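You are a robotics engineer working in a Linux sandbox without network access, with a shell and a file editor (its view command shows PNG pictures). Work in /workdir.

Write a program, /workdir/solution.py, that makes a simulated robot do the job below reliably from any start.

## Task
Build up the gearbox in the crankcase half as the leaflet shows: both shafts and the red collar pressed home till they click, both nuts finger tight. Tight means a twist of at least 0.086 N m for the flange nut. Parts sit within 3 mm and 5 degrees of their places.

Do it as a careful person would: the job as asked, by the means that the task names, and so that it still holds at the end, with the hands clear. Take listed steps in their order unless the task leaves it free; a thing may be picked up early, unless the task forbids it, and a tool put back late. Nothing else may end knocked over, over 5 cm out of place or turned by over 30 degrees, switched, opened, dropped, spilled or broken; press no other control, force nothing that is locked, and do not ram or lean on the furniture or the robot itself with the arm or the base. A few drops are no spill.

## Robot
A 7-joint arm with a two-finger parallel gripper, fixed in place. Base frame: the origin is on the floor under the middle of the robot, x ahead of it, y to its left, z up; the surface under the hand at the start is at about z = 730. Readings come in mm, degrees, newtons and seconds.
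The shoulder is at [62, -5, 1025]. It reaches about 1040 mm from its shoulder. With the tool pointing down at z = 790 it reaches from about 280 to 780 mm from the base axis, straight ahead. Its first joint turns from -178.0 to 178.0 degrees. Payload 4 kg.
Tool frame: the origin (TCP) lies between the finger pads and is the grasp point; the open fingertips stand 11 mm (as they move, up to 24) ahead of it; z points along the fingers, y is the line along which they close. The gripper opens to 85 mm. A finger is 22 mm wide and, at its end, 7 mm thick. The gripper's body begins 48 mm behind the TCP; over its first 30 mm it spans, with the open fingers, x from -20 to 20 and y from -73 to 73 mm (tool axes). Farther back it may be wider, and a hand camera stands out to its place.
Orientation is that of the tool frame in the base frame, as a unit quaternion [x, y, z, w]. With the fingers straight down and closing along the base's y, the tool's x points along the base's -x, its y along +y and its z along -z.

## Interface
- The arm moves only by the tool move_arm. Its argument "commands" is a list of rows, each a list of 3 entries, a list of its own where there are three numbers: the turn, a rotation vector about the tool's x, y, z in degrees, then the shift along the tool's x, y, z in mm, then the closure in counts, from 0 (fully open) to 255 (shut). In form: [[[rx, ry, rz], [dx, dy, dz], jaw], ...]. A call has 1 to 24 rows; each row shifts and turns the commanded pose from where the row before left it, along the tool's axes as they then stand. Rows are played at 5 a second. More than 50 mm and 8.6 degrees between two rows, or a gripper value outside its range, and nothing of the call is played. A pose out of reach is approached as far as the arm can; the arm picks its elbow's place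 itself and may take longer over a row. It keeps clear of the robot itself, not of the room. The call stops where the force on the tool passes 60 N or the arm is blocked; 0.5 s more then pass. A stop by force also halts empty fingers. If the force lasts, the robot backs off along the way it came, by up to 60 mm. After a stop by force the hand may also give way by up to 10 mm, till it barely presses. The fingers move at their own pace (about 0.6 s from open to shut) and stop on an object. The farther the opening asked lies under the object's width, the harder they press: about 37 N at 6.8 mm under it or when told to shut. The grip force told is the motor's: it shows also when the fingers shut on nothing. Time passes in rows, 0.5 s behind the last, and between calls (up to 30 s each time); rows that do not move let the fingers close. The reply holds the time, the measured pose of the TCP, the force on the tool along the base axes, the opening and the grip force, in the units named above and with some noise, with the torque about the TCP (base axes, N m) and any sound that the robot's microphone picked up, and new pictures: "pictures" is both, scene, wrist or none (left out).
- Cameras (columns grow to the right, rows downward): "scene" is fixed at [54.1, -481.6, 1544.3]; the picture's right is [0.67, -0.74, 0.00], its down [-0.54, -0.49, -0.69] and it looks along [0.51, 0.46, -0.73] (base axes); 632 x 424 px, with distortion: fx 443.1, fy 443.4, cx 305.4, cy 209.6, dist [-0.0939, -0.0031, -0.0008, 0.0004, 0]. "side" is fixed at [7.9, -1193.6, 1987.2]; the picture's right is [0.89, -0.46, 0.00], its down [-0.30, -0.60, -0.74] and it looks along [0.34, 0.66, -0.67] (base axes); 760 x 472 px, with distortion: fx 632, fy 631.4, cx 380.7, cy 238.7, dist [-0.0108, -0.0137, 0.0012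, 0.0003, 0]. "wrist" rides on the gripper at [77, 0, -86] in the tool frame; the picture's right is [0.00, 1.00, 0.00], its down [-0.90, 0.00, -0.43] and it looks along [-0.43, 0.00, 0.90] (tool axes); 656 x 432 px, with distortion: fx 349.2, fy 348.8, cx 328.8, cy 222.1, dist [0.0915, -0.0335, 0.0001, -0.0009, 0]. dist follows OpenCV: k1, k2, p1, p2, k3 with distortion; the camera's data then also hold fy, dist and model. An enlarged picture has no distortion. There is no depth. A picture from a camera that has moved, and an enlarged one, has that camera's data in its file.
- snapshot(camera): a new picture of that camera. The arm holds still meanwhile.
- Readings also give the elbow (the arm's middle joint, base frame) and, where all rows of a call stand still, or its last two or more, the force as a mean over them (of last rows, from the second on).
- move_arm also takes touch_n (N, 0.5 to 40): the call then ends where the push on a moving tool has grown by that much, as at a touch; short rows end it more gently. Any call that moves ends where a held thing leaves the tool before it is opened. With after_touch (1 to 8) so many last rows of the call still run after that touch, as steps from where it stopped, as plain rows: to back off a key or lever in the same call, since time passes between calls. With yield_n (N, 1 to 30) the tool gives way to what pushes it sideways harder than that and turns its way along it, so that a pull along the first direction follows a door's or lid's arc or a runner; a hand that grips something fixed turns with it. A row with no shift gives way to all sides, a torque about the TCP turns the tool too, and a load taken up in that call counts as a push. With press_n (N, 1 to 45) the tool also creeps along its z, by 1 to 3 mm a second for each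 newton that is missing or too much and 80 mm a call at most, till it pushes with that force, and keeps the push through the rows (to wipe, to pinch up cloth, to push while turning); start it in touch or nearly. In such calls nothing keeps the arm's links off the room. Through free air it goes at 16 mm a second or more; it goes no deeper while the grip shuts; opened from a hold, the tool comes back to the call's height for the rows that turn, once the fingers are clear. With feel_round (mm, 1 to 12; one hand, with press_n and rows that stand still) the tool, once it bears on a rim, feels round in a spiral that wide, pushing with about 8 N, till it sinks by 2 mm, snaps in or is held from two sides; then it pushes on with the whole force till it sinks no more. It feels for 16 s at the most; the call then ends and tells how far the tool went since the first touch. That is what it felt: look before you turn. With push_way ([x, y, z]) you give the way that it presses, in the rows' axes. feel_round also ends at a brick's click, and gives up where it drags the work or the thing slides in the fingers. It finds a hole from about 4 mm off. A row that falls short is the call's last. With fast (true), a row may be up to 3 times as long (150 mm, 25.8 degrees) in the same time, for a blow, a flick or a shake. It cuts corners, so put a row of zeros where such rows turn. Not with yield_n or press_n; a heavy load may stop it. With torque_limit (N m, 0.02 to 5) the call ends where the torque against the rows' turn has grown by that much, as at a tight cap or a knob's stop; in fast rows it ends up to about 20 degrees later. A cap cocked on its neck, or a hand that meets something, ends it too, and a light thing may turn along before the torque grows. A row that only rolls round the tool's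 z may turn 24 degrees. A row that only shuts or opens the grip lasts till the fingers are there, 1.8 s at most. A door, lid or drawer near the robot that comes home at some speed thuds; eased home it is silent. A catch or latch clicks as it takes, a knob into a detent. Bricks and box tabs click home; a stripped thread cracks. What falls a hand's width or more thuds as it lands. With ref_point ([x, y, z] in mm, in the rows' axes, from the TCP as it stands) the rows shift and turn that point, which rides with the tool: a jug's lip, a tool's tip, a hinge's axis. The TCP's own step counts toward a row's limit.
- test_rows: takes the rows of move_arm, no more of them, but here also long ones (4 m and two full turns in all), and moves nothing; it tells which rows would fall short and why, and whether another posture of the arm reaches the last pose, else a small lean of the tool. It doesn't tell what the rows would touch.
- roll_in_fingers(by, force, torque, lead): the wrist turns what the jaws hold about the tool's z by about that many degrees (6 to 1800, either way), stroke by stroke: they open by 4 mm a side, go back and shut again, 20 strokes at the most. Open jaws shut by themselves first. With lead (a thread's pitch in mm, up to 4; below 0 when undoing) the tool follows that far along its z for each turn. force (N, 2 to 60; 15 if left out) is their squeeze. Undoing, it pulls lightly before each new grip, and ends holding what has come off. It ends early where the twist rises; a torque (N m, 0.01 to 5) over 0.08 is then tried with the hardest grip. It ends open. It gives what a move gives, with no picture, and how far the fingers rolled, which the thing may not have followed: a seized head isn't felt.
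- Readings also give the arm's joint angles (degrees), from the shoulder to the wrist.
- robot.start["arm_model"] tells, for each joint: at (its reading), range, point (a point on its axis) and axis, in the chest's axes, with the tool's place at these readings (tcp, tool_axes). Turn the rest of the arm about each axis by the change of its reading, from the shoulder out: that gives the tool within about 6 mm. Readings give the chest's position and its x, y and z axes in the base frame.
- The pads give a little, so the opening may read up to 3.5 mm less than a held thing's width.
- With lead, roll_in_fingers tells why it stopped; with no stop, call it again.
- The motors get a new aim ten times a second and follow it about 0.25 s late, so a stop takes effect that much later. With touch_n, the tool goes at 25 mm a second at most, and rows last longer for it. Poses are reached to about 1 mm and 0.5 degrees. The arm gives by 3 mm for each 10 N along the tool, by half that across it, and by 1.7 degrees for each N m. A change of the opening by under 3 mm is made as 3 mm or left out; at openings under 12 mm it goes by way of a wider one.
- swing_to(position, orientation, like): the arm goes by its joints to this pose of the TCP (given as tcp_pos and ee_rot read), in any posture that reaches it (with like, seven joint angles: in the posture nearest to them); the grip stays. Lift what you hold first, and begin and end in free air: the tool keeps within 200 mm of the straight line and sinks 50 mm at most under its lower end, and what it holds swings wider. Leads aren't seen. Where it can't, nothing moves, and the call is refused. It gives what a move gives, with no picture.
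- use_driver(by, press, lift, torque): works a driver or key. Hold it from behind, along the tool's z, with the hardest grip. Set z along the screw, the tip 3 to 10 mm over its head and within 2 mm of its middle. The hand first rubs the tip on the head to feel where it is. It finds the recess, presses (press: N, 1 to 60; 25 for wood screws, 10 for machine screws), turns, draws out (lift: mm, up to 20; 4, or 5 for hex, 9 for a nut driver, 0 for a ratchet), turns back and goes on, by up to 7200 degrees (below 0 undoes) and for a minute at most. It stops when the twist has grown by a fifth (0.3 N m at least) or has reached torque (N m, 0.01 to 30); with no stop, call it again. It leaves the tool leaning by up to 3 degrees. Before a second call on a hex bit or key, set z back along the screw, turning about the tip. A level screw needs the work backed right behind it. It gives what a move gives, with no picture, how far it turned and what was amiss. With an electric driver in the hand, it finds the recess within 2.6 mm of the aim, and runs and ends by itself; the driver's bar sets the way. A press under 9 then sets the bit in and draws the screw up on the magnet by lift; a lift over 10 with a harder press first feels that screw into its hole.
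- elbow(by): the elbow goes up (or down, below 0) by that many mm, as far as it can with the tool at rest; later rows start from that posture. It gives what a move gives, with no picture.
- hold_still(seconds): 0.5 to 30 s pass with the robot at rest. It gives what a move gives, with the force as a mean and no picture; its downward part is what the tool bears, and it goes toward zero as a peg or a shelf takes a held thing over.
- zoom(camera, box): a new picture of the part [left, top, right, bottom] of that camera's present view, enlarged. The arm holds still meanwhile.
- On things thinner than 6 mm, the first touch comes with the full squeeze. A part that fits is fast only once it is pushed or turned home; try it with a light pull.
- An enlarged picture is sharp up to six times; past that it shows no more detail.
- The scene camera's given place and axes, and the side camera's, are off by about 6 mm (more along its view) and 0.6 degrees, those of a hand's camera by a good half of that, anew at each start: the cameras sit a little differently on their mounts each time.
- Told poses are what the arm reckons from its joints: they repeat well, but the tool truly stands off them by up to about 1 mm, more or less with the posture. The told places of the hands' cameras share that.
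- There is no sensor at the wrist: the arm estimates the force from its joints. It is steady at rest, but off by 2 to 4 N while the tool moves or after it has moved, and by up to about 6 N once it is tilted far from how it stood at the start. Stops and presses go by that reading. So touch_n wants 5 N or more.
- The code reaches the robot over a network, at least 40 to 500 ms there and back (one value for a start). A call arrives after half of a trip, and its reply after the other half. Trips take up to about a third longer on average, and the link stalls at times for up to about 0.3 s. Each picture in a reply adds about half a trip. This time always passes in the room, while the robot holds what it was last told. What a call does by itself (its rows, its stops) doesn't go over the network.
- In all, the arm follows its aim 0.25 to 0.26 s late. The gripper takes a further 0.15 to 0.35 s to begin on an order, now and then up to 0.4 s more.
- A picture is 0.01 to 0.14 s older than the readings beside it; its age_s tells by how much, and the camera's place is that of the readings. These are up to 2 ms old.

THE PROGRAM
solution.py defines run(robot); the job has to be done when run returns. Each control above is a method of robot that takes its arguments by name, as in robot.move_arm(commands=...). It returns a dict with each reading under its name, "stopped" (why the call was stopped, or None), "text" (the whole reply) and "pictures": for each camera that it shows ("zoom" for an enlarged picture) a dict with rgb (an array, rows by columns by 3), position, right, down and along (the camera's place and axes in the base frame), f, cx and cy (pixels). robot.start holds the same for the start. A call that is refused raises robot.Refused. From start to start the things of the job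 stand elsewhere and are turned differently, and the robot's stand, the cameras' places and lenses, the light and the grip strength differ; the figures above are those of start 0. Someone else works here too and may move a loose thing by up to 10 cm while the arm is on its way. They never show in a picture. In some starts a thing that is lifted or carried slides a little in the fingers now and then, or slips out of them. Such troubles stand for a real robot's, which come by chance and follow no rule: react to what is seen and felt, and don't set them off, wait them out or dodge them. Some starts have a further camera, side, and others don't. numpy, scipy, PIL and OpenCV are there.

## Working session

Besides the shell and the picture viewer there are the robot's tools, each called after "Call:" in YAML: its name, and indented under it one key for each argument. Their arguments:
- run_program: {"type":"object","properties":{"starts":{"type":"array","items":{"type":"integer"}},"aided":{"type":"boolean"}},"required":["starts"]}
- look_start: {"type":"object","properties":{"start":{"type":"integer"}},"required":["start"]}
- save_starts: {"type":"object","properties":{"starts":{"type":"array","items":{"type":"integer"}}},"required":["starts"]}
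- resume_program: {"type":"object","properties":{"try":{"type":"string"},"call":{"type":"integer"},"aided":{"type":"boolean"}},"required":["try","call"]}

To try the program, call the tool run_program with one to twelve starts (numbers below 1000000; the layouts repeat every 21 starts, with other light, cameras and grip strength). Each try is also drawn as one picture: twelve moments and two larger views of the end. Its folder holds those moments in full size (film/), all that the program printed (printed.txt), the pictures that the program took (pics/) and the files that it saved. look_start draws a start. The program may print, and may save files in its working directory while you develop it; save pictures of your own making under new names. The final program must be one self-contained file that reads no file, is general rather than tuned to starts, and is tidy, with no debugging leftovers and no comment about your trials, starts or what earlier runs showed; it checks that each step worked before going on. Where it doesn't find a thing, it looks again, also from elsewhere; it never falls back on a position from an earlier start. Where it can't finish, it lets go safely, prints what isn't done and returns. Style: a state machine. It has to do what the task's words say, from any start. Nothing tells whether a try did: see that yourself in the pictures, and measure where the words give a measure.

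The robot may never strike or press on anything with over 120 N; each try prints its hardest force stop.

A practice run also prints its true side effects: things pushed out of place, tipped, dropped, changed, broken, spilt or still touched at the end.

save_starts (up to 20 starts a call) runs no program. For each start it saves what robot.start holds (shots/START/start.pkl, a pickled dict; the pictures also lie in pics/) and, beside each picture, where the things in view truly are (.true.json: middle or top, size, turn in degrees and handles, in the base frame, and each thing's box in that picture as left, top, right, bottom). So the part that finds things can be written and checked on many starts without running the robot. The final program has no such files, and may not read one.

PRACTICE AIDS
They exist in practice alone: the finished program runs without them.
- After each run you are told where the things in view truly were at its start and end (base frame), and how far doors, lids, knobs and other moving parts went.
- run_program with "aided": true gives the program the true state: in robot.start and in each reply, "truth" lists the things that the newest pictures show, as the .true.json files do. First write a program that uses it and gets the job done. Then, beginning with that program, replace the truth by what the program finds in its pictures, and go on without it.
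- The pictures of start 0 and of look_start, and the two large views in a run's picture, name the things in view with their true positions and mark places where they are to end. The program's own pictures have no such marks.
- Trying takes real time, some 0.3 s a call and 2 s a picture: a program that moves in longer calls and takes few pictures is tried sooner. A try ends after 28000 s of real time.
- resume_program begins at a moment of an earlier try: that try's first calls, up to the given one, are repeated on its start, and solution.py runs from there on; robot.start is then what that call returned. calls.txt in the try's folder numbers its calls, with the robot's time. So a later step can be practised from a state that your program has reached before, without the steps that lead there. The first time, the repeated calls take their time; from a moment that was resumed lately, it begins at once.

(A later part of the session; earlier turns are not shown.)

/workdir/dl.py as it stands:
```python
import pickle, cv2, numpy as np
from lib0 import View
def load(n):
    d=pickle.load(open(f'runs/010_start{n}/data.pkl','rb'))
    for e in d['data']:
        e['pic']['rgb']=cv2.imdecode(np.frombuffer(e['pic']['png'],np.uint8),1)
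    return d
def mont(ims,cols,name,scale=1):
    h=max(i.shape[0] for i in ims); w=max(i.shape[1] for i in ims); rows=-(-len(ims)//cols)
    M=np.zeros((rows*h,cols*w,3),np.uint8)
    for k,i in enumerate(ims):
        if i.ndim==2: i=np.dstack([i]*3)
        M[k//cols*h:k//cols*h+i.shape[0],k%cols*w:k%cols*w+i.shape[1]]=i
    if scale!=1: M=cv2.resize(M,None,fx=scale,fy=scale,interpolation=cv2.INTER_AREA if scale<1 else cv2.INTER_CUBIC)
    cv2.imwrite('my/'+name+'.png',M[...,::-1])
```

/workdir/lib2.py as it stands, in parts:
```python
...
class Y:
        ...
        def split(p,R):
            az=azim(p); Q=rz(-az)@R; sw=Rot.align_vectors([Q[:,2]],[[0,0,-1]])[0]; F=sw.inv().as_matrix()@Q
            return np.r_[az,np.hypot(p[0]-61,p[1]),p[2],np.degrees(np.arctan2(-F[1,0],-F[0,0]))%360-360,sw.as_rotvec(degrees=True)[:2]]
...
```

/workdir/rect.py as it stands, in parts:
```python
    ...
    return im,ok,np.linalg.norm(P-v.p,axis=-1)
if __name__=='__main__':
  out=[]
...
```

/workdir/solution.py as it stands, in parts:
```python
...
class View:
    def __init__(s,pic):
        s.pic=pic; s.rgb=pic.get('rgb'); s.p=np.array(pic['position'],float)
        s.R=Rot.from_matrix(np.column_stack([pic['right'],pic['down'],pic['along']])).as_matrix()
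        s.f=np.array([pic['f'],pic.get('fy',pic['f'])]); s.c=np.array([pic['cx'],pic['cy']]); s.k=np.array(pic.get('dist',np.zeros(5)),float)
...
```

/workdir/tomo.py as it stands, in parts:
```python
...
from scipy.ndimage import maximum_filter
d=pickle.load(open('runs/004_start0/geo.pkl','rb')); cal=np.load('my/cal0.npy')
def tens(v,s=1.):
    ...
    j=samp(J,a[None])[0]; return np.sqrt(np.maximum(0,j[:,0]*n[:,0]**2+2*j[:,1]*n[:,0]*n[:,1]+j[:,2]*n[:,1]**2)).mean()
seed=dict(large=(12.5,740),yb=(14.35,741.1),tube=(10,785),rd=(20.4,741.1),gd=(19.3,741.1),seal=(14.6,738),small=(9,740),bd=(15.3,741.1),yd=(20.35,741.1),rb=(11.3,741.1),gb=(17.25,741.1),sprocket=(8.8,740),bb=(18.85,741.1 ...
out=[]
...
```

View /workdir/my/caser.png

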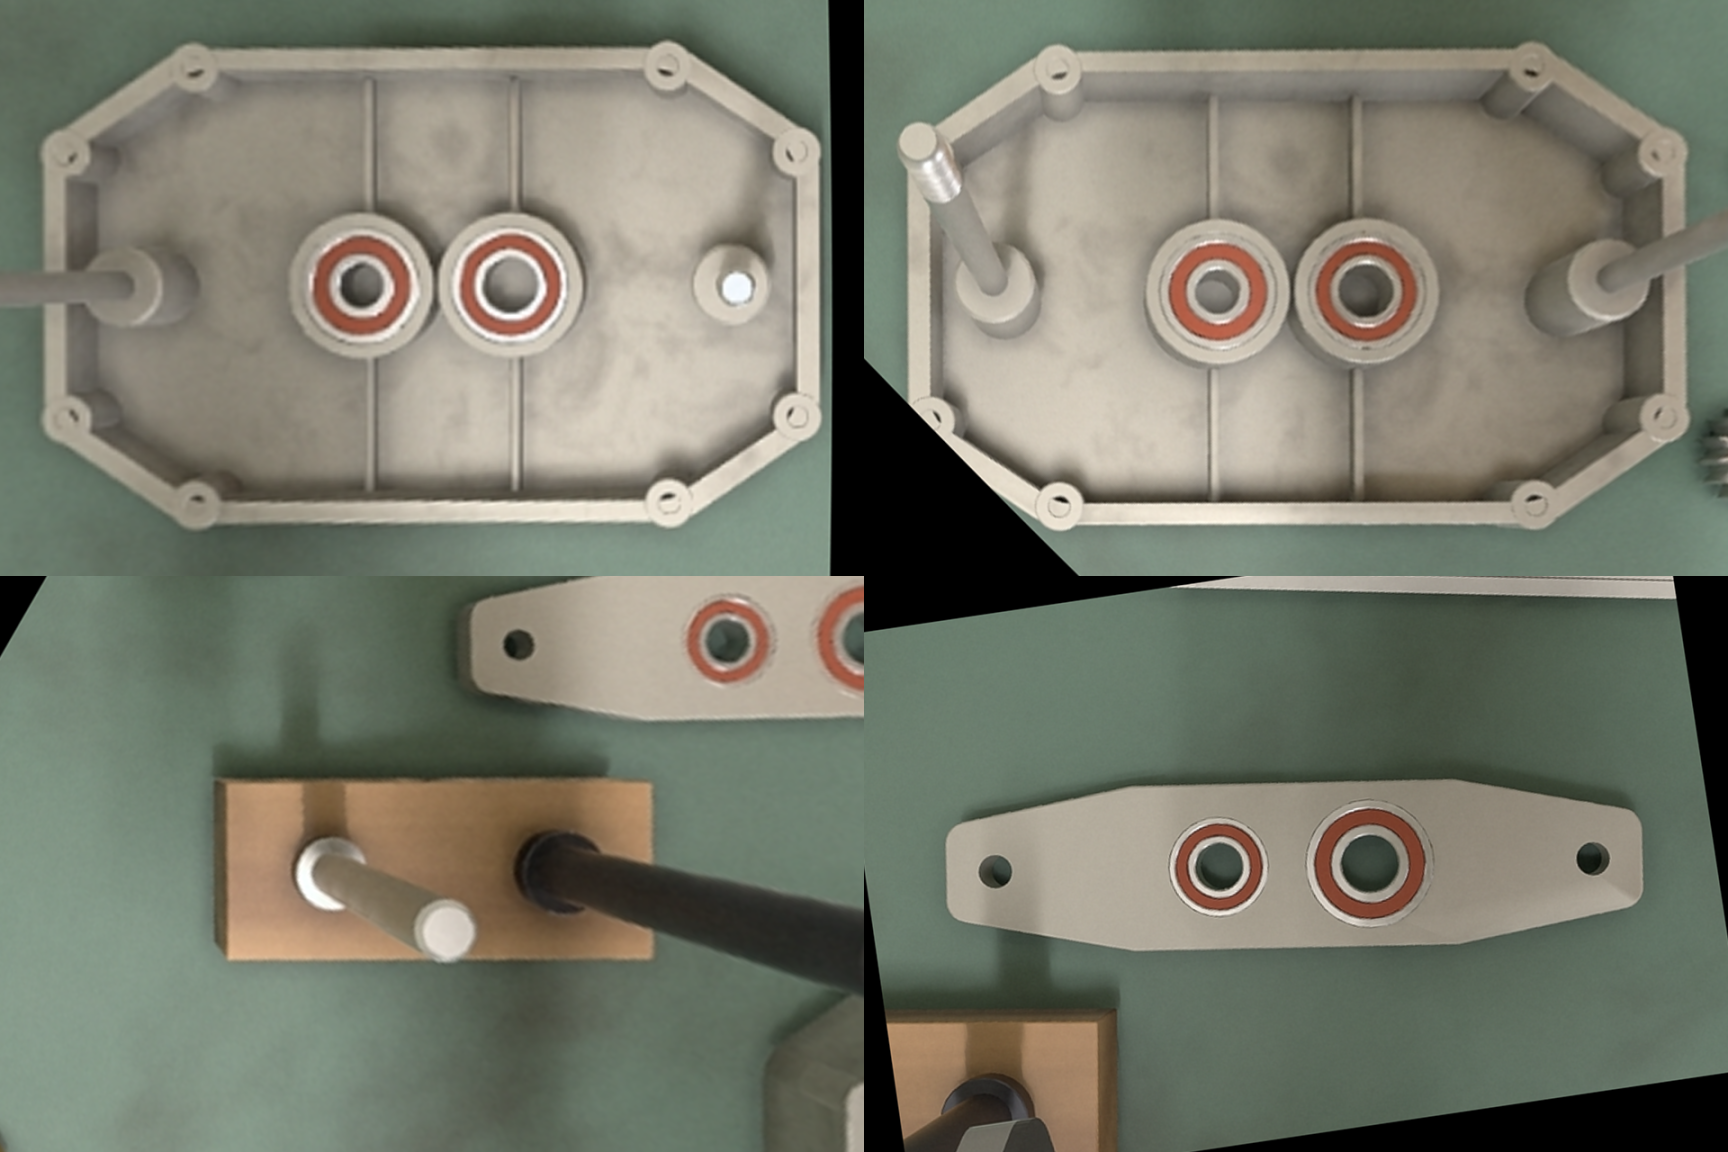

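```bash
mkdir -p /workdir/src; cd /workdir; cat > src/a_head.py <<'E'
"""Builds up the gearbox in the crankcase half, as a state machine guided by the hand camera.

Lengths are in mm, angles in degrees, forces in N. A pose is a 4 x 4 matrix. A part's frame has
its origin in the middle of its underside and its z along its bore.
"""
from dataclasses import dataclass, field
from functools import cached_property

import cv2
import numpy as np
from scipy import ndimage
from scipy.optimize import least_squares
from scipy.spatial.transform import Rotation

TABLE = 730.0
UP = np.array([0.0, 0.0, 1.0])


# ---------------------------------------------------------------- geometry

def turn(x=0.0, y=0.0, z=0.0):
    """The rotation matrix of a rotation vector."""
    return Rotation.from_rotvec([x, y, z], degrees=True).as_matrix()


def turn_between(a, b):
    """The shortest rotation that takes direction a to direction b."""
    return Rotation.align_vectors([b], [a])[0].as_matrix()


def pose_of(place, axes=np.eye(3)):
    pose = np.eye(4)
    pose[:3, :3], pose[:3, 3] = axes, place
    return pose


def shifted(pose, by):
    return pose_of(pose[:3, 3] + by, pose[:3, :3])


def carry(pose, points):
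    """Takes points from the frame of a pose, or of each of several, to the outer frame."""
    return points @ np.swapaxes(pose[..., :3, :3], -1, -2) + pose[..., None, :3, 3]


def unit(vectors):
    return vectors / (np.linalg.norm(vectors, axis=-1, keepdims=True) + 1e-12)


def angle_between(a, b):
    return np.degrees(np.arccos(np.clip(unit(a) @ unit(b), -1, 1)))


def heading(vector):
    return np.degrees(np.arctan2(vector[1], vector[0]))


def at_height(points, z):
    return np.column_stack([points, np.full(len(points), z)])


def square_grid(half, step):
    line = np.arange(-(half // step), half // step + 1) * step
    return np.stack(np.meshgrid(line, line), -1).reshape(-1, 2)


def ramp(value, zero, one):
    """Goes linearly from 0 to 1 as the value goes from the one limit to the other."""
    return np.clip((value - zero) / (one - zero), 0, 1)

E
cat > src/b_shapes.py <<'E'

# ---------------------------------------------------------------- shapes

@dataclass
class Circle:
    radius: float
    chamfer: float = 0.0
    centre: tuple = (0.0, 0.0)

    def distance(self, xy):
        return np.hypot(xy[..., 0] - self.centre[0], xy[..., 1] - self.centre[1]) - self.radius

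    def trace(self, step):
        """Points along the contour and their outward normals."""
        angles = np.linspace(0, 2 * np.pi, max(int(6.3 * self.radius / step), 12), endpoint=False)
        normals = np.column_stack([np.cos(angles), np.sin(angles)])
        return self.centre + self.radius * normals, normals


class Polygon:
    """A convex contour with both mirror symmetries, given by its corners in the first quadrant."""
    chamfer = 0.0

    def __init__(self, *corners):
        quarter = np.array(corners, float)
        half = np.vstack([quarter, quarter[::-1] * [-1, 1]])
        ring = np.vstack([half, -half])
        sides = np.roll(ring, -1, axis=0) - ring
        real = np.linalg.norm(sides, axis=1) > 0
        self.corners, self.sides = ring[real], sides[real]
        self.normals = unit(self.sides[:, ::-1] * [1, -1])

    def distance(self, xy):
        return (xy @ self.normals.T - np.sum(self.corners * self.normals, axis=1)).max(axis=-1)

    def trace(self, step):
        counts = np.maximum(np.linalg.norm(self.sides, axis=1) // step, 2).astype(int)
        points = [corner + np.outer((np.arange(count) + 0.5) / count, side)
                  for corner, side, count in zip(self.corners, self.sides, counts)]
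        return np.vstack(points), np.repeat(self.normals, counts, axis=0)


@dataclass
class Solid:
    """An upright prism of one colour, with holes through it."""
    colour: str
    bottom: float
    top: float
    outline: object
    holes: list = field(default_factory=list)

    def contours(self):
        return [(self.outline, 1)] + [(hole, -1) for hole in self.holes]

    def depth(self, points):
        """How far points lie inside the solid; below zero for those outside."""
        from_end = np.minimum(points[..., 2] - self.bottom, self.top - points[..., 2])
        depth = from_end
        for contour, sign in self.contours():
            from_wall = -sign * contour.distance(points[..., :2])
            depth = np.minimum(depth, np.minimum(from_wall, from_wall + from_end - contour.chamfer))
        return depth

    def edges(self, step):
        """Rows of a point on an edge and the edge's direction there."""
        rows = []
        for contour, sign in self.contours():
            points, normals = contour.trace(step)
            along = at_height(normals[:, ::-1] * [-1, 1], 0)
            cut = contour.chamfer
            for z, inward in ((self.top, -1), (self.bottom, 1)):
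                rows.append(np.hstack([at_height(points, z + inward * cut), along]))
                if cut:
                    rows.append(np.hstack([at_height(points - sign * cut * normals, z), along]))
        return np.vstack(rows)

    def surface(self, step):
        """Rows of a point on the solid's ends or outer wall and the normal there."""
        rim, normals = self.outline.trace(step)
        grid = rim.mean(axis=0) + square_grid(np.ptp(rim, axis=0).max() / 2, step)
        grid = grid[self.depth(at_height(grid, (self.bottom + self.top) / 2)) > 0.5]
        rows = [np.hstack([at_height(grid, z), np.tile(sign * UP, (len(grid), 1))])
                for z, sign in ((self.top, 1), (self.bottom, -1))]
        rows += [np.hstack([at_height(rim, z), at_height(normals, 0)])
                 for z in np.arange(self.bottom + 1, self.top - 0.5, 2 * step)]
        return np.vstack(rows)


class Shape:
    """The model of a thing: solids, and the edges and colours they show to a camera."""

    def __init__(self, *solids, step=1.0, radius=None):
        self.solids, self.step = solids, step
        self.height = max(solid.top for solid in solids)
        self.centre = UP * self.height / 2
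        self.radius = radius or np.linalg.norm(self.edges[:, :2], axis=1).max()

    def depth(self, points):
        return np.max([solid.depth(points) for solid in self.solids], axis=0)

    @cached_property
    def edges(self):
        rows = np.vstack([solid.edges(self.step) for solid in self.solids])
        rows = np.unique(rows.round(3), axis=0)
        return rows[self.depth(rows[:, :3]) < 0.05]

    @cached_property
    def surfaces(self):
        rows = {}
        for solid in self.solids:
            rows.setdefault(solid.colour, []).append(solid.surface(1.2 * self.step))
        return {colour: np.vstack(parts) for colour, parts in rows.items()}

    def in_sight(self, points, eye):
        """Which points the thing itself does not hide from an eye given in its frame."""
        reach = np.geomspace(0.5, 2 * max(self.height, self.radius), 14)
        probes = points[:, None] + unit(eye - points)[:, None] * reach[:, None]
        return self.depth(probes).max(axis=1) < 0.04

    def flanks(self, eye):
        """The straight outlines that round walls show to an eye, as rows like the edges."""
        rows = [np.empty((0, 6))]
        for solid in self.solids:
            wall = solid.outline
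            if isinstance(wall, Circle) and solid.top - solid.bottom > 7:
                towards = eye[:2] - wall.centre
                if np.linalg.norm(towards) > 2 * wall.radius:
                    spread = np.degrees(np.arccos(wall.radius / np.linalg.norm(towards)))
                    z = np.arange(solid.bottom + 1, solid.top - 1, self.step)
                    for side in (-spread, spread):
                        xy = wall.centre + wall.radius * turn(z=heading(towards) + side)[:2, 0]
                        rows.append([[*xy, level, *UP] for level in z])
        return np.vstack(rows)

E
cat > src/c_parts.py <<'E'

def ring(colour, bore, radius, height):
    return Shape(Solid(colour, 0, height, Circle(radius, 1), [Circle(bore, 1)]))


def gear(steel, colour, bore, hub, band, root, tip):
    solids = [Solid(steel, 0, 12, Circle(hub, 1), [Circle(bore, 1)]),
              Solid(colour, 0.9, 11.1, Circle(band), [Circle(hub)])]
    if root > band + 1:
        solids.append(Solid(steel, 1, 11, Circle(root), [Circle(band)]))
    return Shape(*solids, step=1.3, radius=tip)


def bearing(x, bottom, top, bore, inner, outer, rim):
    bore, inner, outer, rim = (Circle(r, 0, (x, 0)) for r in (bore, inner, outer, rim))
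    return [Solid("grey", bottom, top, inner, [bore]), Solid("red", bottom, top, outer, [inner]),
            Solid("grey", bottom, top, rim, [outer])]


SH = dict(
    rb=gear("grey", "red", 6.35, 8.85, 11.3, 11.5, 15.5),
    yb=gear("grey", "gold", 6.35, 11.85, 14.35, 14.5, 18.5),
    gb=gear("grey", "green", 6.35, 14.35, 17.25, 17.5, 21.5),
    bb=gear("grey", "blue", 6.35, 14.35, 18.85, 21.45, 25.5),
    rd=gear("dark", "red", 7.85, 15.85, 20.35, 25.45, 29.5),
    yd=gear("dark", "gold", 7.85, 15.85, 20.35, 22.45, 26.5),
    gd=gear("dark", "green", 7.85, 15.85, 19.3, 19.5, 23.5),
    bd=gear("dark", "blue", 7.85, 12.8, 15.3, 15.5, 19.5),
    small=ring("gold", 6.35, 9.5, 10), large=ring("gold", 7.85, 13, 10),
    tube=ring("grey", 4.5, 10.5, 55), seal=ring("dark", 7.85, 15, 8), collar=ring("red", 7.85, 12.4, 10),
    sprocket=Shape(Solid("brass", 0, 10, Circle(13.9, 1), [Circle(7.85, 1)]), Solid("brass", 1.5, 8.5, Circle(22.1), [Circle(13.9)]), step=1.3, radius=29),
    nut=Shape(Solid("gold", 0, 2, Circle(8.25), [Circle(4.3)]), Solid("gold", 2, 12, Polygon((7.5, 0), (3.75, 6.5)), [Circle(4.3)]), step=.7),
)
E
cat > src/d_vision.py <<'E'

# ---------------------------------------------------------------- pictures

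class View:
    """An undistorted picture with its camera."""

    def __init__(self, picture, mount_error=np.eye(4), tint=None):
        self.rgb, self.tint = picture["rgb"], tint
        axes = np.column_stack([picture["right"], picture["down"], picture["along"]])
        self.told = pose_of(picture["position"], Rotation.from_matrix(axes).as_matrix())
        self.lens = np.array([[picture["f"], 0, picture["cx"]], [0, picture["f"], picture["cy"]], [0, 0, 1]])
        self.pose = self.told @ mount_error
        self.eye = self.pose[:3, 3]
        self.matrix = (self.lens @ np.linalg.inv(self.pose)[:3]).astype(np.float32)
        self._gradients = {}

    def project(self, points, pose=np.eye(4)):
        """Pixel columns and rows of points given in a pose's frame, or in each of several."""
        matrix = (self.matrix @ pose).astype(np.float32)
        u, v, depth = np.moveaxis(matrix[..., :3] @ points.T.astype(np.float32) + matrix[..., 3:], -2, 0)
        return u / np.maximum(depth, 1), v / np.maximum(depth, 1)

    def shows(self, u, v):
        return (u > 1) & (v > 1) & (u < self.rgb.shape[1] - 2) & (v < self.rgb.shape[0] - 2)

    def pixels_per_mm(self, place):
        return self.lens[0, 0] / np.linalg.norm(place - self.eye)

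    def gradients(self, blur):
        """The structure tensor of the colours, evened out so that faint edges count too."""
        blur = round(max(blur, 0.7), 1)
        if blur not in self._gradients:
            smooth = cv2.GaussianBlur(np.sqrt(self.rgb.astype(np.float32)), (0, 0), blur)
            gx, gy = (cv2.Sobel(smooth, -1, *order) * (blur / 8) for order in ((1, 0), (0, 1)))
            tensor = np.dstack([np.sum(a * b, axis=2) for a, b in ((gx, gx), (gx, gy), (gy, gy))])
            level = cv2.GaussianBlur(tensor[..., 0] + tensor[..., 2], (0, 0), 4 * blur)
            self._gradients[blur] = tensor / (level + 0.01)[..., None]
        return self._gradients[blur]


def sample(image, u, v):
    return cv2.remap(image, np.atleast_2d(u), np.atleast_2d(v), cv2.INTER_LINEAR)


def thinned(rows, most):
    return rows[np.random.default_rng(0).permutation(len(rows))[:most]]


class Sight:
    """What a view would show of a shape near a pose. It scores poses close to that one."""

    def __init__(self, view, shape, pose, blur, hidden=None, most=500):
        self.view = view
        self.gradients = view.gradients(blur * view.pixels_per_mm(pose[:3, 3]))
        eye = np.linalg.solve(pose, [*view.eye, 1])[:3]

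        def visible(rows, most):
            rows = thinned(rows[view.shows(*view.project(rows[:, :3], pose))], 3 * most)
            rows = rows[shape.in_sight(rows[:, :3], eye)]
            if hidden:
                rows = rows[~hidden(carry(pose, rows[:, :3]), view.eye)]
            return rows[:most]

        edges = visible(np.vstack([shape.edges, shape.flanks(eye)]), most)
        self.points = edges[:, :3]
        du, dv = np.subtract(view.project(self.points + edges[:, 3:], pose), view.project(self.points, pose))
        self.across = np.column_stack([dv * dv, -2 * du * dv, du * du]) / (du * du + dv * dv + 1e-9)[:, None]
        self.patches = {}
        for colour, rows in shape.surfaces.items():
            facing = np.sum(unit(eye - rows[:, :3]) * rows[:, 3:], axis=1) > 0.6
            points = visible(rows[facing], most // 6)[:, :3]
            if len(points) > 4:
                self.patches[colour] = points

    def edge_score(self, poses):
        if len(self.points) < 20:
            return np.zeros(len(poses))
        tensor = sample(self.gradients, *self.view.project(self.points, poses))
        across = np.sum(tensor * self.across, axis=-1)
        return np.sqrt(np.maximum(across, 0)).mean(axis=1)


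def varied(pose, centre, changes):
    """The pose shifted by, and turned about a point of the thing by, each row of changes."""
    poses = np.tile(np.eye(4), (len(changes), 1, 1))
    poses[:, :3, :3] = Rotation.from_rotvec(changes[:, 3:], degrees=True).as_matrix() @ pose[:3, :3]
    poses[:, :3, 3] = carry(pose, centre) + changes[:, :3] - poses[:, :3, :3] @ centre
    return poses


def maximise(score, spread, rounds=14, count=120):
    """A cross-entropy search round zero. Gives the best change found."""
    random = np.random.default_rng(0)
    free = np.flatnonzero(spread)
    best, root = np.zeros(len(free)), np.diag(np.array(spread, float)[free])
    changes = np.zeros((count, len(spread)))
    for _ in range(rounds):
        tries = best + random.standard_normal((count, len(free))) @ root.T
        tries[0] = best
        changes[:, free] = tries
        elite = tries[np.argsort(-score(changes))[:count // 8]]
        steps = elite - best
        root = np.linalg.cholesky(0.8 * steps.T @ steps / len(steps) + 0.2 * root @ root.T)
        best = elite.mean(axis=0)
    changes[0, free] = best
    return changes[0]

E
cat > mk.py <<'E'
import glob,sys
def text(): return ''.join(open(f).read() for f in sorted(glob.glob('/workdir/src/[a-y]_*.py')))
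if __name__=='__main__':
    t=text(); open('/workdir/core.py','w').write(t)
    if len(sys.argv)>1:
        open('/workdir/solution.py','w').write(t+''.join('\n\n'+open(f).read() for f in sys.argv[1:] if f!='-'))
E
python3 mk.py; cat > t1.py <<'E'
from core import *
from dl import load,mont
import pickle,time
NAMES={'red ringed bright gear':'rb','red ringed dark gear':'rd','yellow ringed bright gear':'yb','yellow ringed dark gear':'yd','green ringed bright gear':'gb','green ringed dark gear':'gd','blue ringed bright gear':'bb','blue ringed dark gear':'bd','small bronze spacer':'small','large bronze spacer':'large','distance tube':'tube','black oil seal':'seal','front sprocket':'sprocket'}
def draw(v,shape,pose,k=2,hidden=None):
    im=cv2.resize(v.rgb,None,fx=k,fy=k,interpolation=cv2.INTER_CUBIC); s=Sight(v,shape,pose,.2,hidden,most=3000)
    for u,w in zip(*v.project(s.points,pose)): cv2.circle(im,(int((u+.5)*k*4-2),int((w+.5)*k*4-2)),4,(0,255,255),-1,cv2.LINE_AA,2)
    return im
def efit(views,shape,pose,spread,grid=0):
    if grid:
        S=[Sight(v,shape,pose,.7) for v in views]; g=square_grid(grid,.7); ch=np.zeros((len(g),6)); ch[:,:2]=g; P=varied(pose,shape.centre,ch); pose=P[np.argmax(sum(s.edge_score(P) for s in S))]
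    for blur,f in ((.4,1),(.15,.4)):
        S=[Sight(v,shape,pose,blur) for v in views]
        sc=lambda ch:sum(s.edge_score(varied(pose,shape.centre,ch)) for s in S)/len(S)
        c=maximise(sc,np.array(spread)*f); val=sc(c[None])[0]; pose=varied(pose,shape.centre,c[None])[0]
    return pose,val
if __name__=='__main__':
    d=pickle.load(open('runs/004_start0/geo.pkl','rb')); cal=np.load('my/cal0.npy'); M=pose_of(cal[:3],turn(*cal[3:]))
    out=[]
    for e in d[24:]:
        k=e['name'].rstrip('2')
        if k not in SH: continue
        t=time.time(); v=View(e['zoom'],M); p,val=efit([v],SH[k],pose_of([*e['P'][:2],730]),[.5,.5,.5,0,0,20*(k=='nut')],6)
        print(k,p[:3,3].round(2),round(val,2),round(time.time()-t,2))
        if k in('small','large','tube','seal','collar','nut','sprocket'): out.append(draw(v,SH[k],p,1)[:,100:560])
    mont(out,4,'ov')
E
python3 t1.py
```

```text
nut [506.56 342.1  730.02] 1.52 0.31
nut [506.47 341.19 731.01] 1.4 0.3
large [625.85 350.95 730.76] 1.42 0.28
large [625.77 350.84 730.65] 1.42 0.27
yb [579.96 262.4  729.52] 1.51 0.24
yb [579.53 262.35 729.09] 1.46 0.23
tube [563.12 205.78 730.74] 1.25 0.23
tube [562.53 205.25 730.36] 1.55 0.23
rd [476.12  64.76 730.37] 1.47 0.21
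rd [476.34  64.59 730.55] 1.48 0.21
gd [461.36 -78.46 730.71] 1.48 0.22
gd [460.94 -78.94 730.77] 1.59 0.23
seal [ 373.12 -106.77  730.52] 1.35 0.24
seal [ 372.77 -107.04  730.56] 1.36 0.24
small [ 346.68 -210.5   730.62] 1.39 0.28
small [ 346.48 -210.54  730.84] 1.39 0.26
bd [ 470.76 -368.24  729.98] 1.58 0.23
bd [ 470.29 -368.28  730.49] 1.61 0.25
yd [ 612.37 -269.57  730.53] 1.54 0.22
yd [ 612.02 -269.72  730.39] 1.64 0.23
rb [ 575.2  -147.47  729.78] 1.4 0.26
rb [ 574.86 -147.27  730.03] 1.23 0.26
gb [ 662.1  -168.02  729.52] 1.49 0.25
gb [ 662.   -167.78  729.56] 1.47 0.24
sprocket [ 796.38 -301.08  731.28] 1.3 0.21
sprocket [ 796.24 -301.48  731.75] 1.36 0.21
nut [743.24 -36.07 731.38] 1.44 0.28
nut [743.   -36.25 729.58] 1.51 0.28
bb [835.45 262.52 729.51] 1.58 0.23
bb [835.47 262.34 729.62] 1.65 0.22
collar [803.54 345.6  730.86] 1.3 0.25
collar [803.82 345.53 730.76] 1.34 0.26
```

View /workdir/my/ov.png

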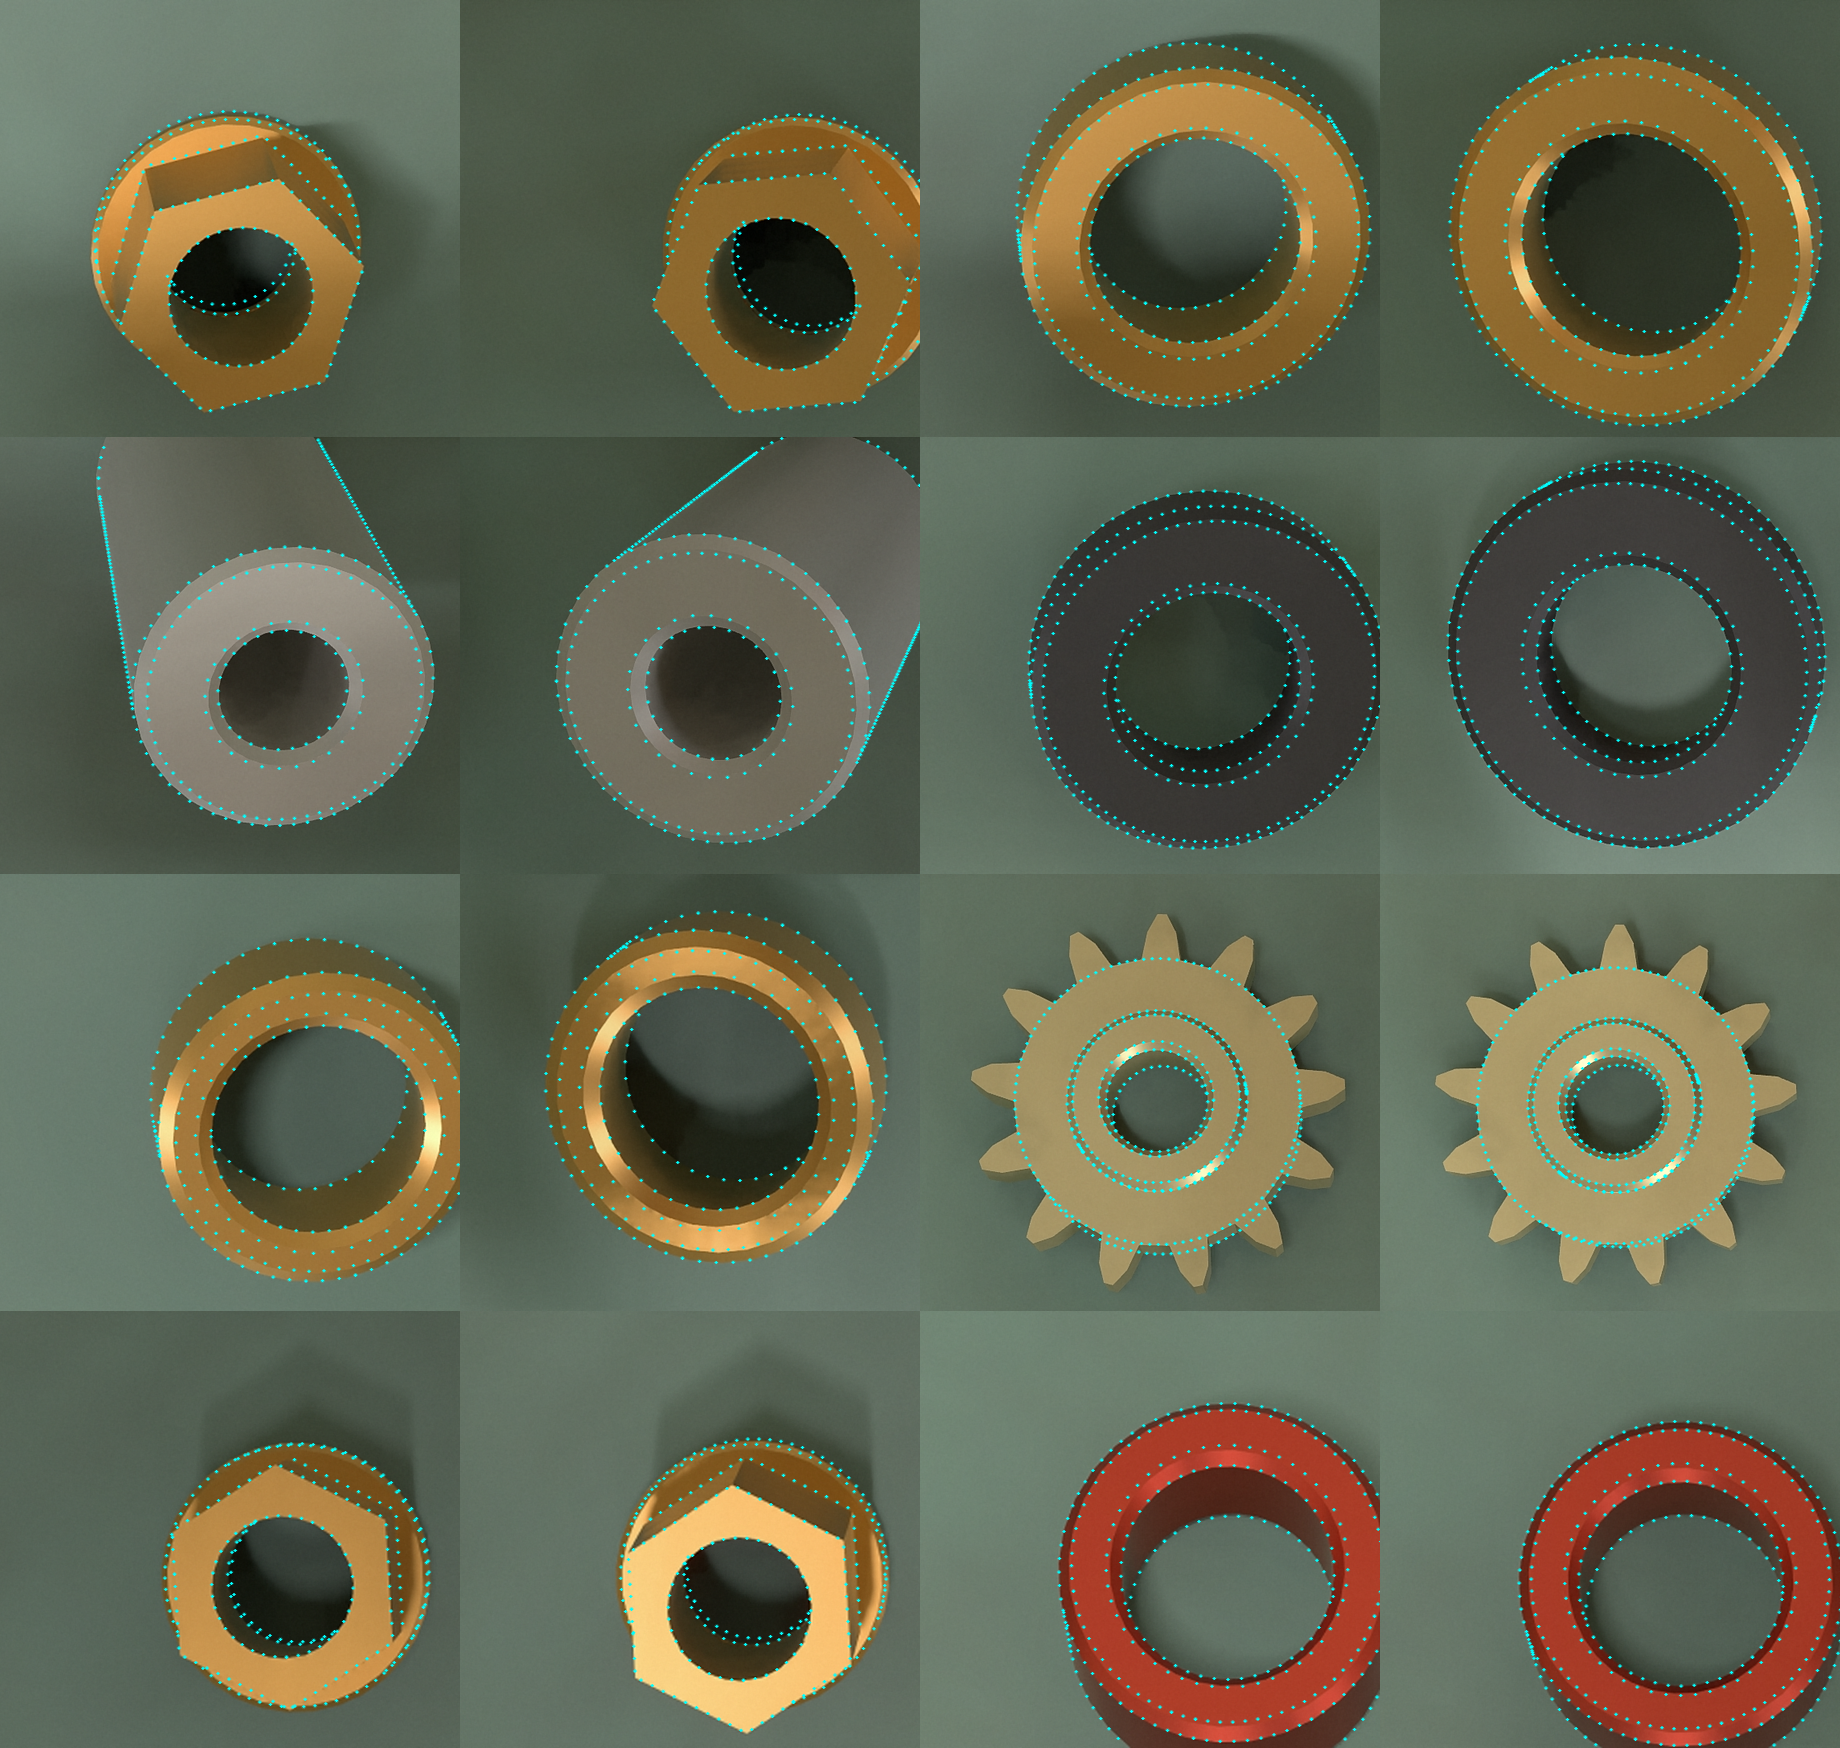

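```bash
cd /workdir; cat >> dl.py <<'E'
def und(pic,rows=432):
    if 'dist' not in pic: return pic
    K=np.array([[pic['f'],0,pic['cx']],[0,pic['fy'],pic['cy']],[0,0,1]]); K2=K.copy(); K2[0,0]=K2[1,1]=pic['f']*1.06
    q={k:v for k,v in pic.items() if k not in('dist','fy','model')}; q['rgb']=cv2.undistort(pic['rgb'],K,np.array(pic['dist'],float),None,K2)[:rows]; q['f']=K2[0,0]; return q
E
cat > t2.py <<'E'
from t1 import *
from dl import und
from scipy.optimize import minimize
d=pickle.load(open('runs/004_start0/geo.pkl','rb')); cal=np.load('my/cal0.npy'); M=pose_of(cal[:3],turn(*cal[3:]))
def opt(mk,p0,views,pose,spread,step=.3,it=3):
    p=np.array(p0,float)
    for k in range(it):
        sh=mk(*p); pose,val=efit(views,sh,pose,spread)
        def f(p):
            sh=mk(*p); return np.mean([Sight(v,sh,pose,.2,most=1200).edge_score(pose[None])[0] for v in views])
        for i in range(len(p)):
            ds=np.array([-3,-2,-1,0,1,2,3])*step/(1+k); vals=[f(p+np.eye(len(p))[i]*x) for x in ds]; p[i]+=ds[np.argmax(vals)]
        print(p.round(2),pose[:3,3].round(2),heading(pose[:3,0]).round(2),round(val,3),round(max(vals),3),flush=True)
    return mk(*p),pose
out=[]
def nut(R,f,h,c): return Shape(Solid("gold", 0, f, Circle(R,c), [Circle(4.3)]), Solid("gold", f, h, Polygon((7.5, 0), (3.75, 6.5)), [Circle(4.3)]), step=.7)
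for i,P in((24,(506.5,341.7)),(50,(743.1,-36.1))):
  for j in (0,1):
    v=View(d[i+j]['zoom'],M); sh,p=opt(nut,[8.5,3,12,1],[v],pose_of([*P,730]),[.4,.4,0,0,0,20],.25,2)
out.append(draw(v,sh,p,1))
def bridge(L,e,s,W,a1,b1,c1,a2,b2,c2,hr):
    holes=[Circle(hr,0,(83,0)),Circle(hr,0,(-83,0)),Circle(c1,0,(-21,0)),Circle(c2,0,(21,0))]
    return Shape(Solid('grey',0,10,Polygon((L,e),(s,W)),holes),*bearing(-21,0,10,6.35,a1,b1,c1),*bearing(21,0,10,7.85,a2,b2,c2),step=1.5)
V=[View(d[i]['zoom'],M) for i in(52,53,54,55)]
p,_=efit(V,bridge(97,13,45,23,8.85,11.8,13.8,11.05,15.1,17.5,4.6),pose_of([786,103,730],turn(z=-89)),[.5,.5,0,0,0,.5],4)
sh,p=opt(bridge,[97,13,45,23,8.85,11.8,13.8,11.05,15.1,17.5,4.6],V,p,[.3,.3,.2,0,0,.2],.2,2); out+=[draw(V[1],sh,p,1),draw(V[2],sh,p,1)]
mont(out,3,'ov')
E
time python3 t2.py
```

```text
[ 8.5   2.5  12.    1.75] [506.51 342.08 730.  ] 15.26 1.451 1.581
[ 8.5   2.88 12.    1.88] [506.52 342.05 730.  ] 15.36 1.569 1.598
[ 8.5   2.25 11.75  1.75] [506.32 341.46 730.  ] 14.94 1.328 1.493
[ 8.5   2.62 11.62  1.88] [506.28 341.52 730.  ] 15.56 1.516 1.582
[ 8.5  3.  12.   0.5] [743.07 -35.93 730.  ] 0.75 1.296 1.462
[ 8.5   2.75 12.    0.12] [743.07 -35.94 730.  ] 0.73 1.441 1.485
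[ 8.5   2.25 12.    0.5 ] [743.05 -36.28 730.  ] 0.49 1.348 1.45
[ 8.5   2.5  11.88  0.38] [743.04 -36.27 730.  ] 0.67 1.436 1.474
[96.8  12.8  45.   23.    8.65 12.2  13.6  10.85 15.5  17.5   4.6 ] [785.71 103.82 729.21] -88.77 1.286 1.495
[96.9  12.8  45.   23.    8.55 12.1  13.6  10.85 15.4  17.6   4.6 ] [785.64 103.81 729.38] -88.74 1.438 1.532
real	0m12.968s
user	0m12.773s
sys	0m0.242s
```

```bash
cd /workdir; cat > t3.py <<'E'
exec(open('t2.py').read().split('out=[]')[0])
def case(L,e,s,W,L2,e2,s2,W2,h,fl,bx,by,cx,cy,br,sb):
    S=[Solid('grey',0,h,Polygon((L,e),(s,W)),[Polygon((L2,e2),(s2,W2))]),Solid('grey',0,fl,Polygon((L2,e2),(s2,W2)))]
    S+=[Solid('grey',0,h,Circle(br,0,(a*x,b*y))) for x,y in((bx,by),(cx,cy)) for a in(1,-1) for b in(1,-1)]
    S+=bearing(-21,fl,25.9,6.2,9.3,13.6,20.4)+bearing(21,fl,25.9,7.5,10.4,14,20.4)
    for x in(-83,83): S+=[Solid('grey',fl,36,Circle(sb,0,(x,0))),Solid('grey',36,114,Circle(4,1,(x,0)))]
    return Shape(*S,step=2)
V=[View(und(d[i]['wide'],290),M) for i in(0,2,3,5,7,8)]
p0=[107.5,37.5,66,65.7,101.5,34,64,59.7,30,6,101.5,36.7,65.4,60.8,6.5,10.5]
p,_=efit(V,case(*p0),pose_of([620,0,730],turn(z=-90)),[.5,.5,0,0,0,.5],2)
sh,p=opt(case,p0,V[::2]+V[5:],p,[.3,.3,0,0,0,.2],.4,3); mont([draw(V[0],sh,p,2),draw(V[5],sh,p,2)],1,'ov2')
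E
time python3 t3.py
```

```text
[107.9  38.7  67.2  66.1 101.5  35.2  65.2  60.1  30.4   7.2 101.5  37.1
  65.8  60.8   6.9  10.9] [6.2042e+02 2.7000e-01 7.3000e+02] -89.84 1.125 1.216
[107.7  39.3  67.8  65.9 101.5  35.8  65.8  59.9  30.4   7.8 101.5  37.1
  65.6  60.8   6.7  10.9] [6.2047e+02 2.3000e-01 7.3000e+02] -89.86 1.21 1.258
[107.57  39.7   68.2   65.9  101.5   35.8   65.8   59.9   30.4    7.67
 101.5   36.97  65.6   60.8    6.7   10.9 ] [6.2046e+02 2.3000e-01 7.3000e+02] -89.84 1.258 1.27
real	0m48.662s
user	0m48.558s
sys	0m0.143s
```

View /workdir/my/ov2.png

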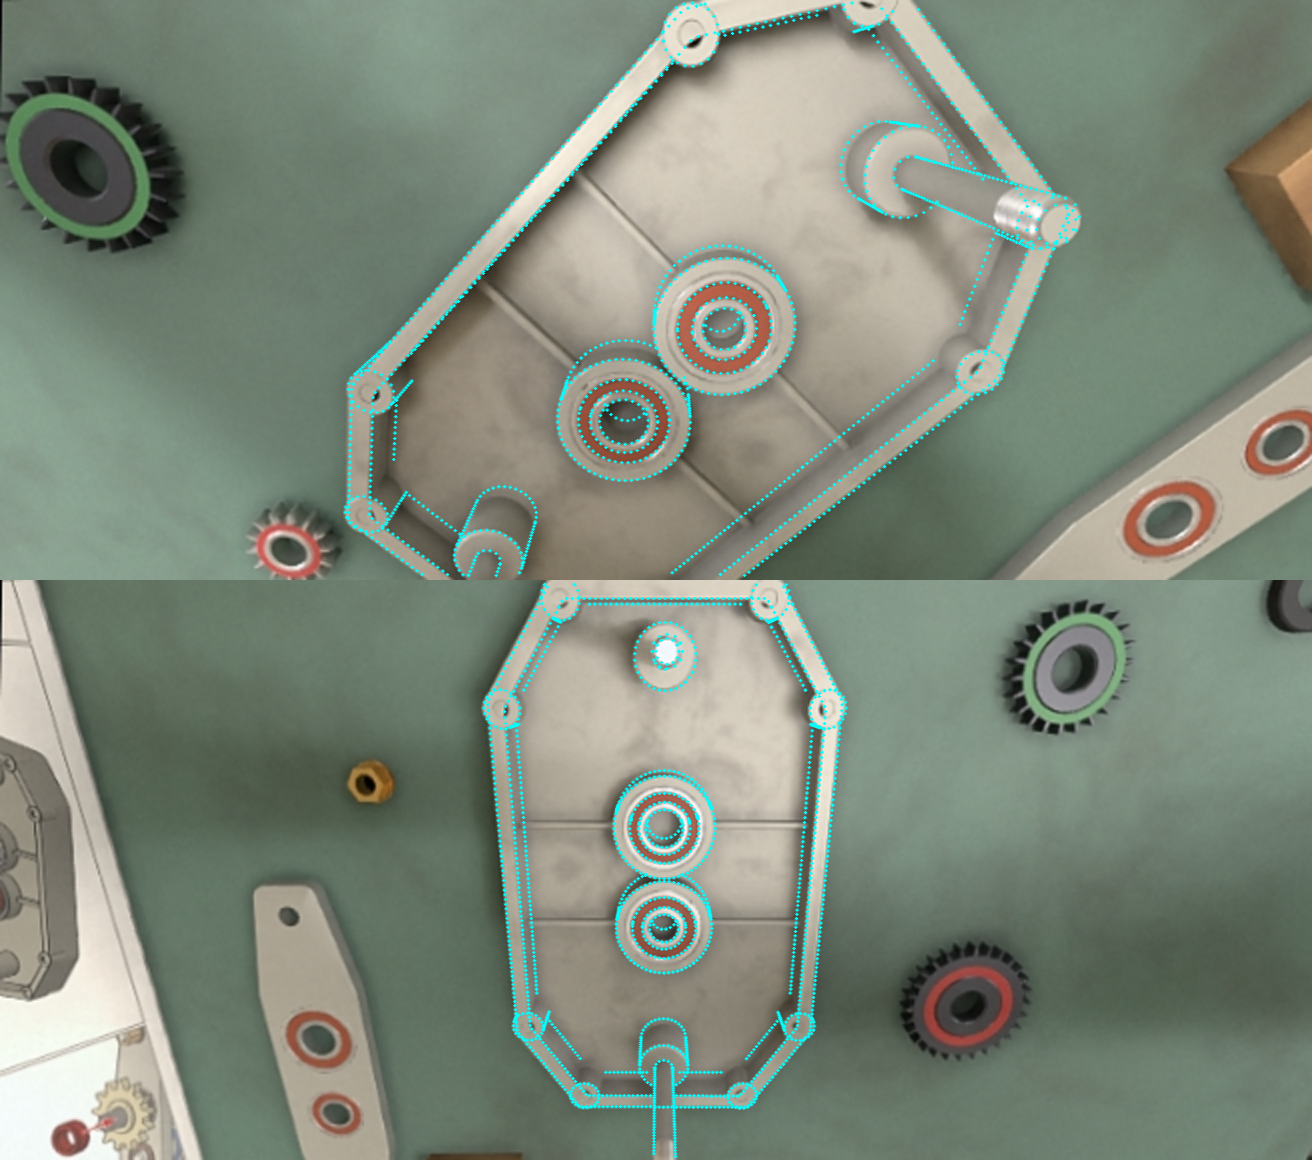

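```bash
cd /workdir; cat > t4.py <<'E'
exec(open('t2.py').read().split('out=[]')[0])
def block(L,W,h,a,r1,r2,t1,t2,s):
    return Shape(Solid('wood',0,h,Polygon((L,W))),Solid('dark',h,s,Circle(r1,1,(a,0))),Solid('dark',s,t1,Circle(7.5,1,(a,0))),Solid('grey',h,s,Circle(r2,1,(-a,0))),Solid('grey',s,t2,Circle(6,1,(-a,0))),step=1.5)
V=[View(d[i]['zoom'],M) for i in range(16,24)]
p0=[60,25,22,32,11,10,126,100,28]
p,_=efit(V,block(*p0),pose_of([722,219,730],turn(z=-90)),[.5,.5,0,0,0,.5],3)
sh,p=opt(block,p0,V,p,[.3,.3,0,0,0,.2],.3,3); mont([draw(v,sh,p,1) for v in V],3,'ov2')
E
time python3 t4.py
```

```text
[ 60.   25.   22.3  32.   11.6  10.9 126.9 100.9  28. ] [720.1  215.25 730.  ] -89.68 0.963 1.135
[ 60.    24.85  22.45  32.    11.6   10.9  127.35 101.35  28.  ] [720.07 215.26 730.  ] -89.74 1.035 1.182
[ 60.    24.85  22.45  32.    11.6   10.9  127.65 101.65  28.  ] [720.08 215.26 730.  ] -89.72 1.086 1.189
real	0m11.032s
user	0m10.905s
sys	0m0.316s
```

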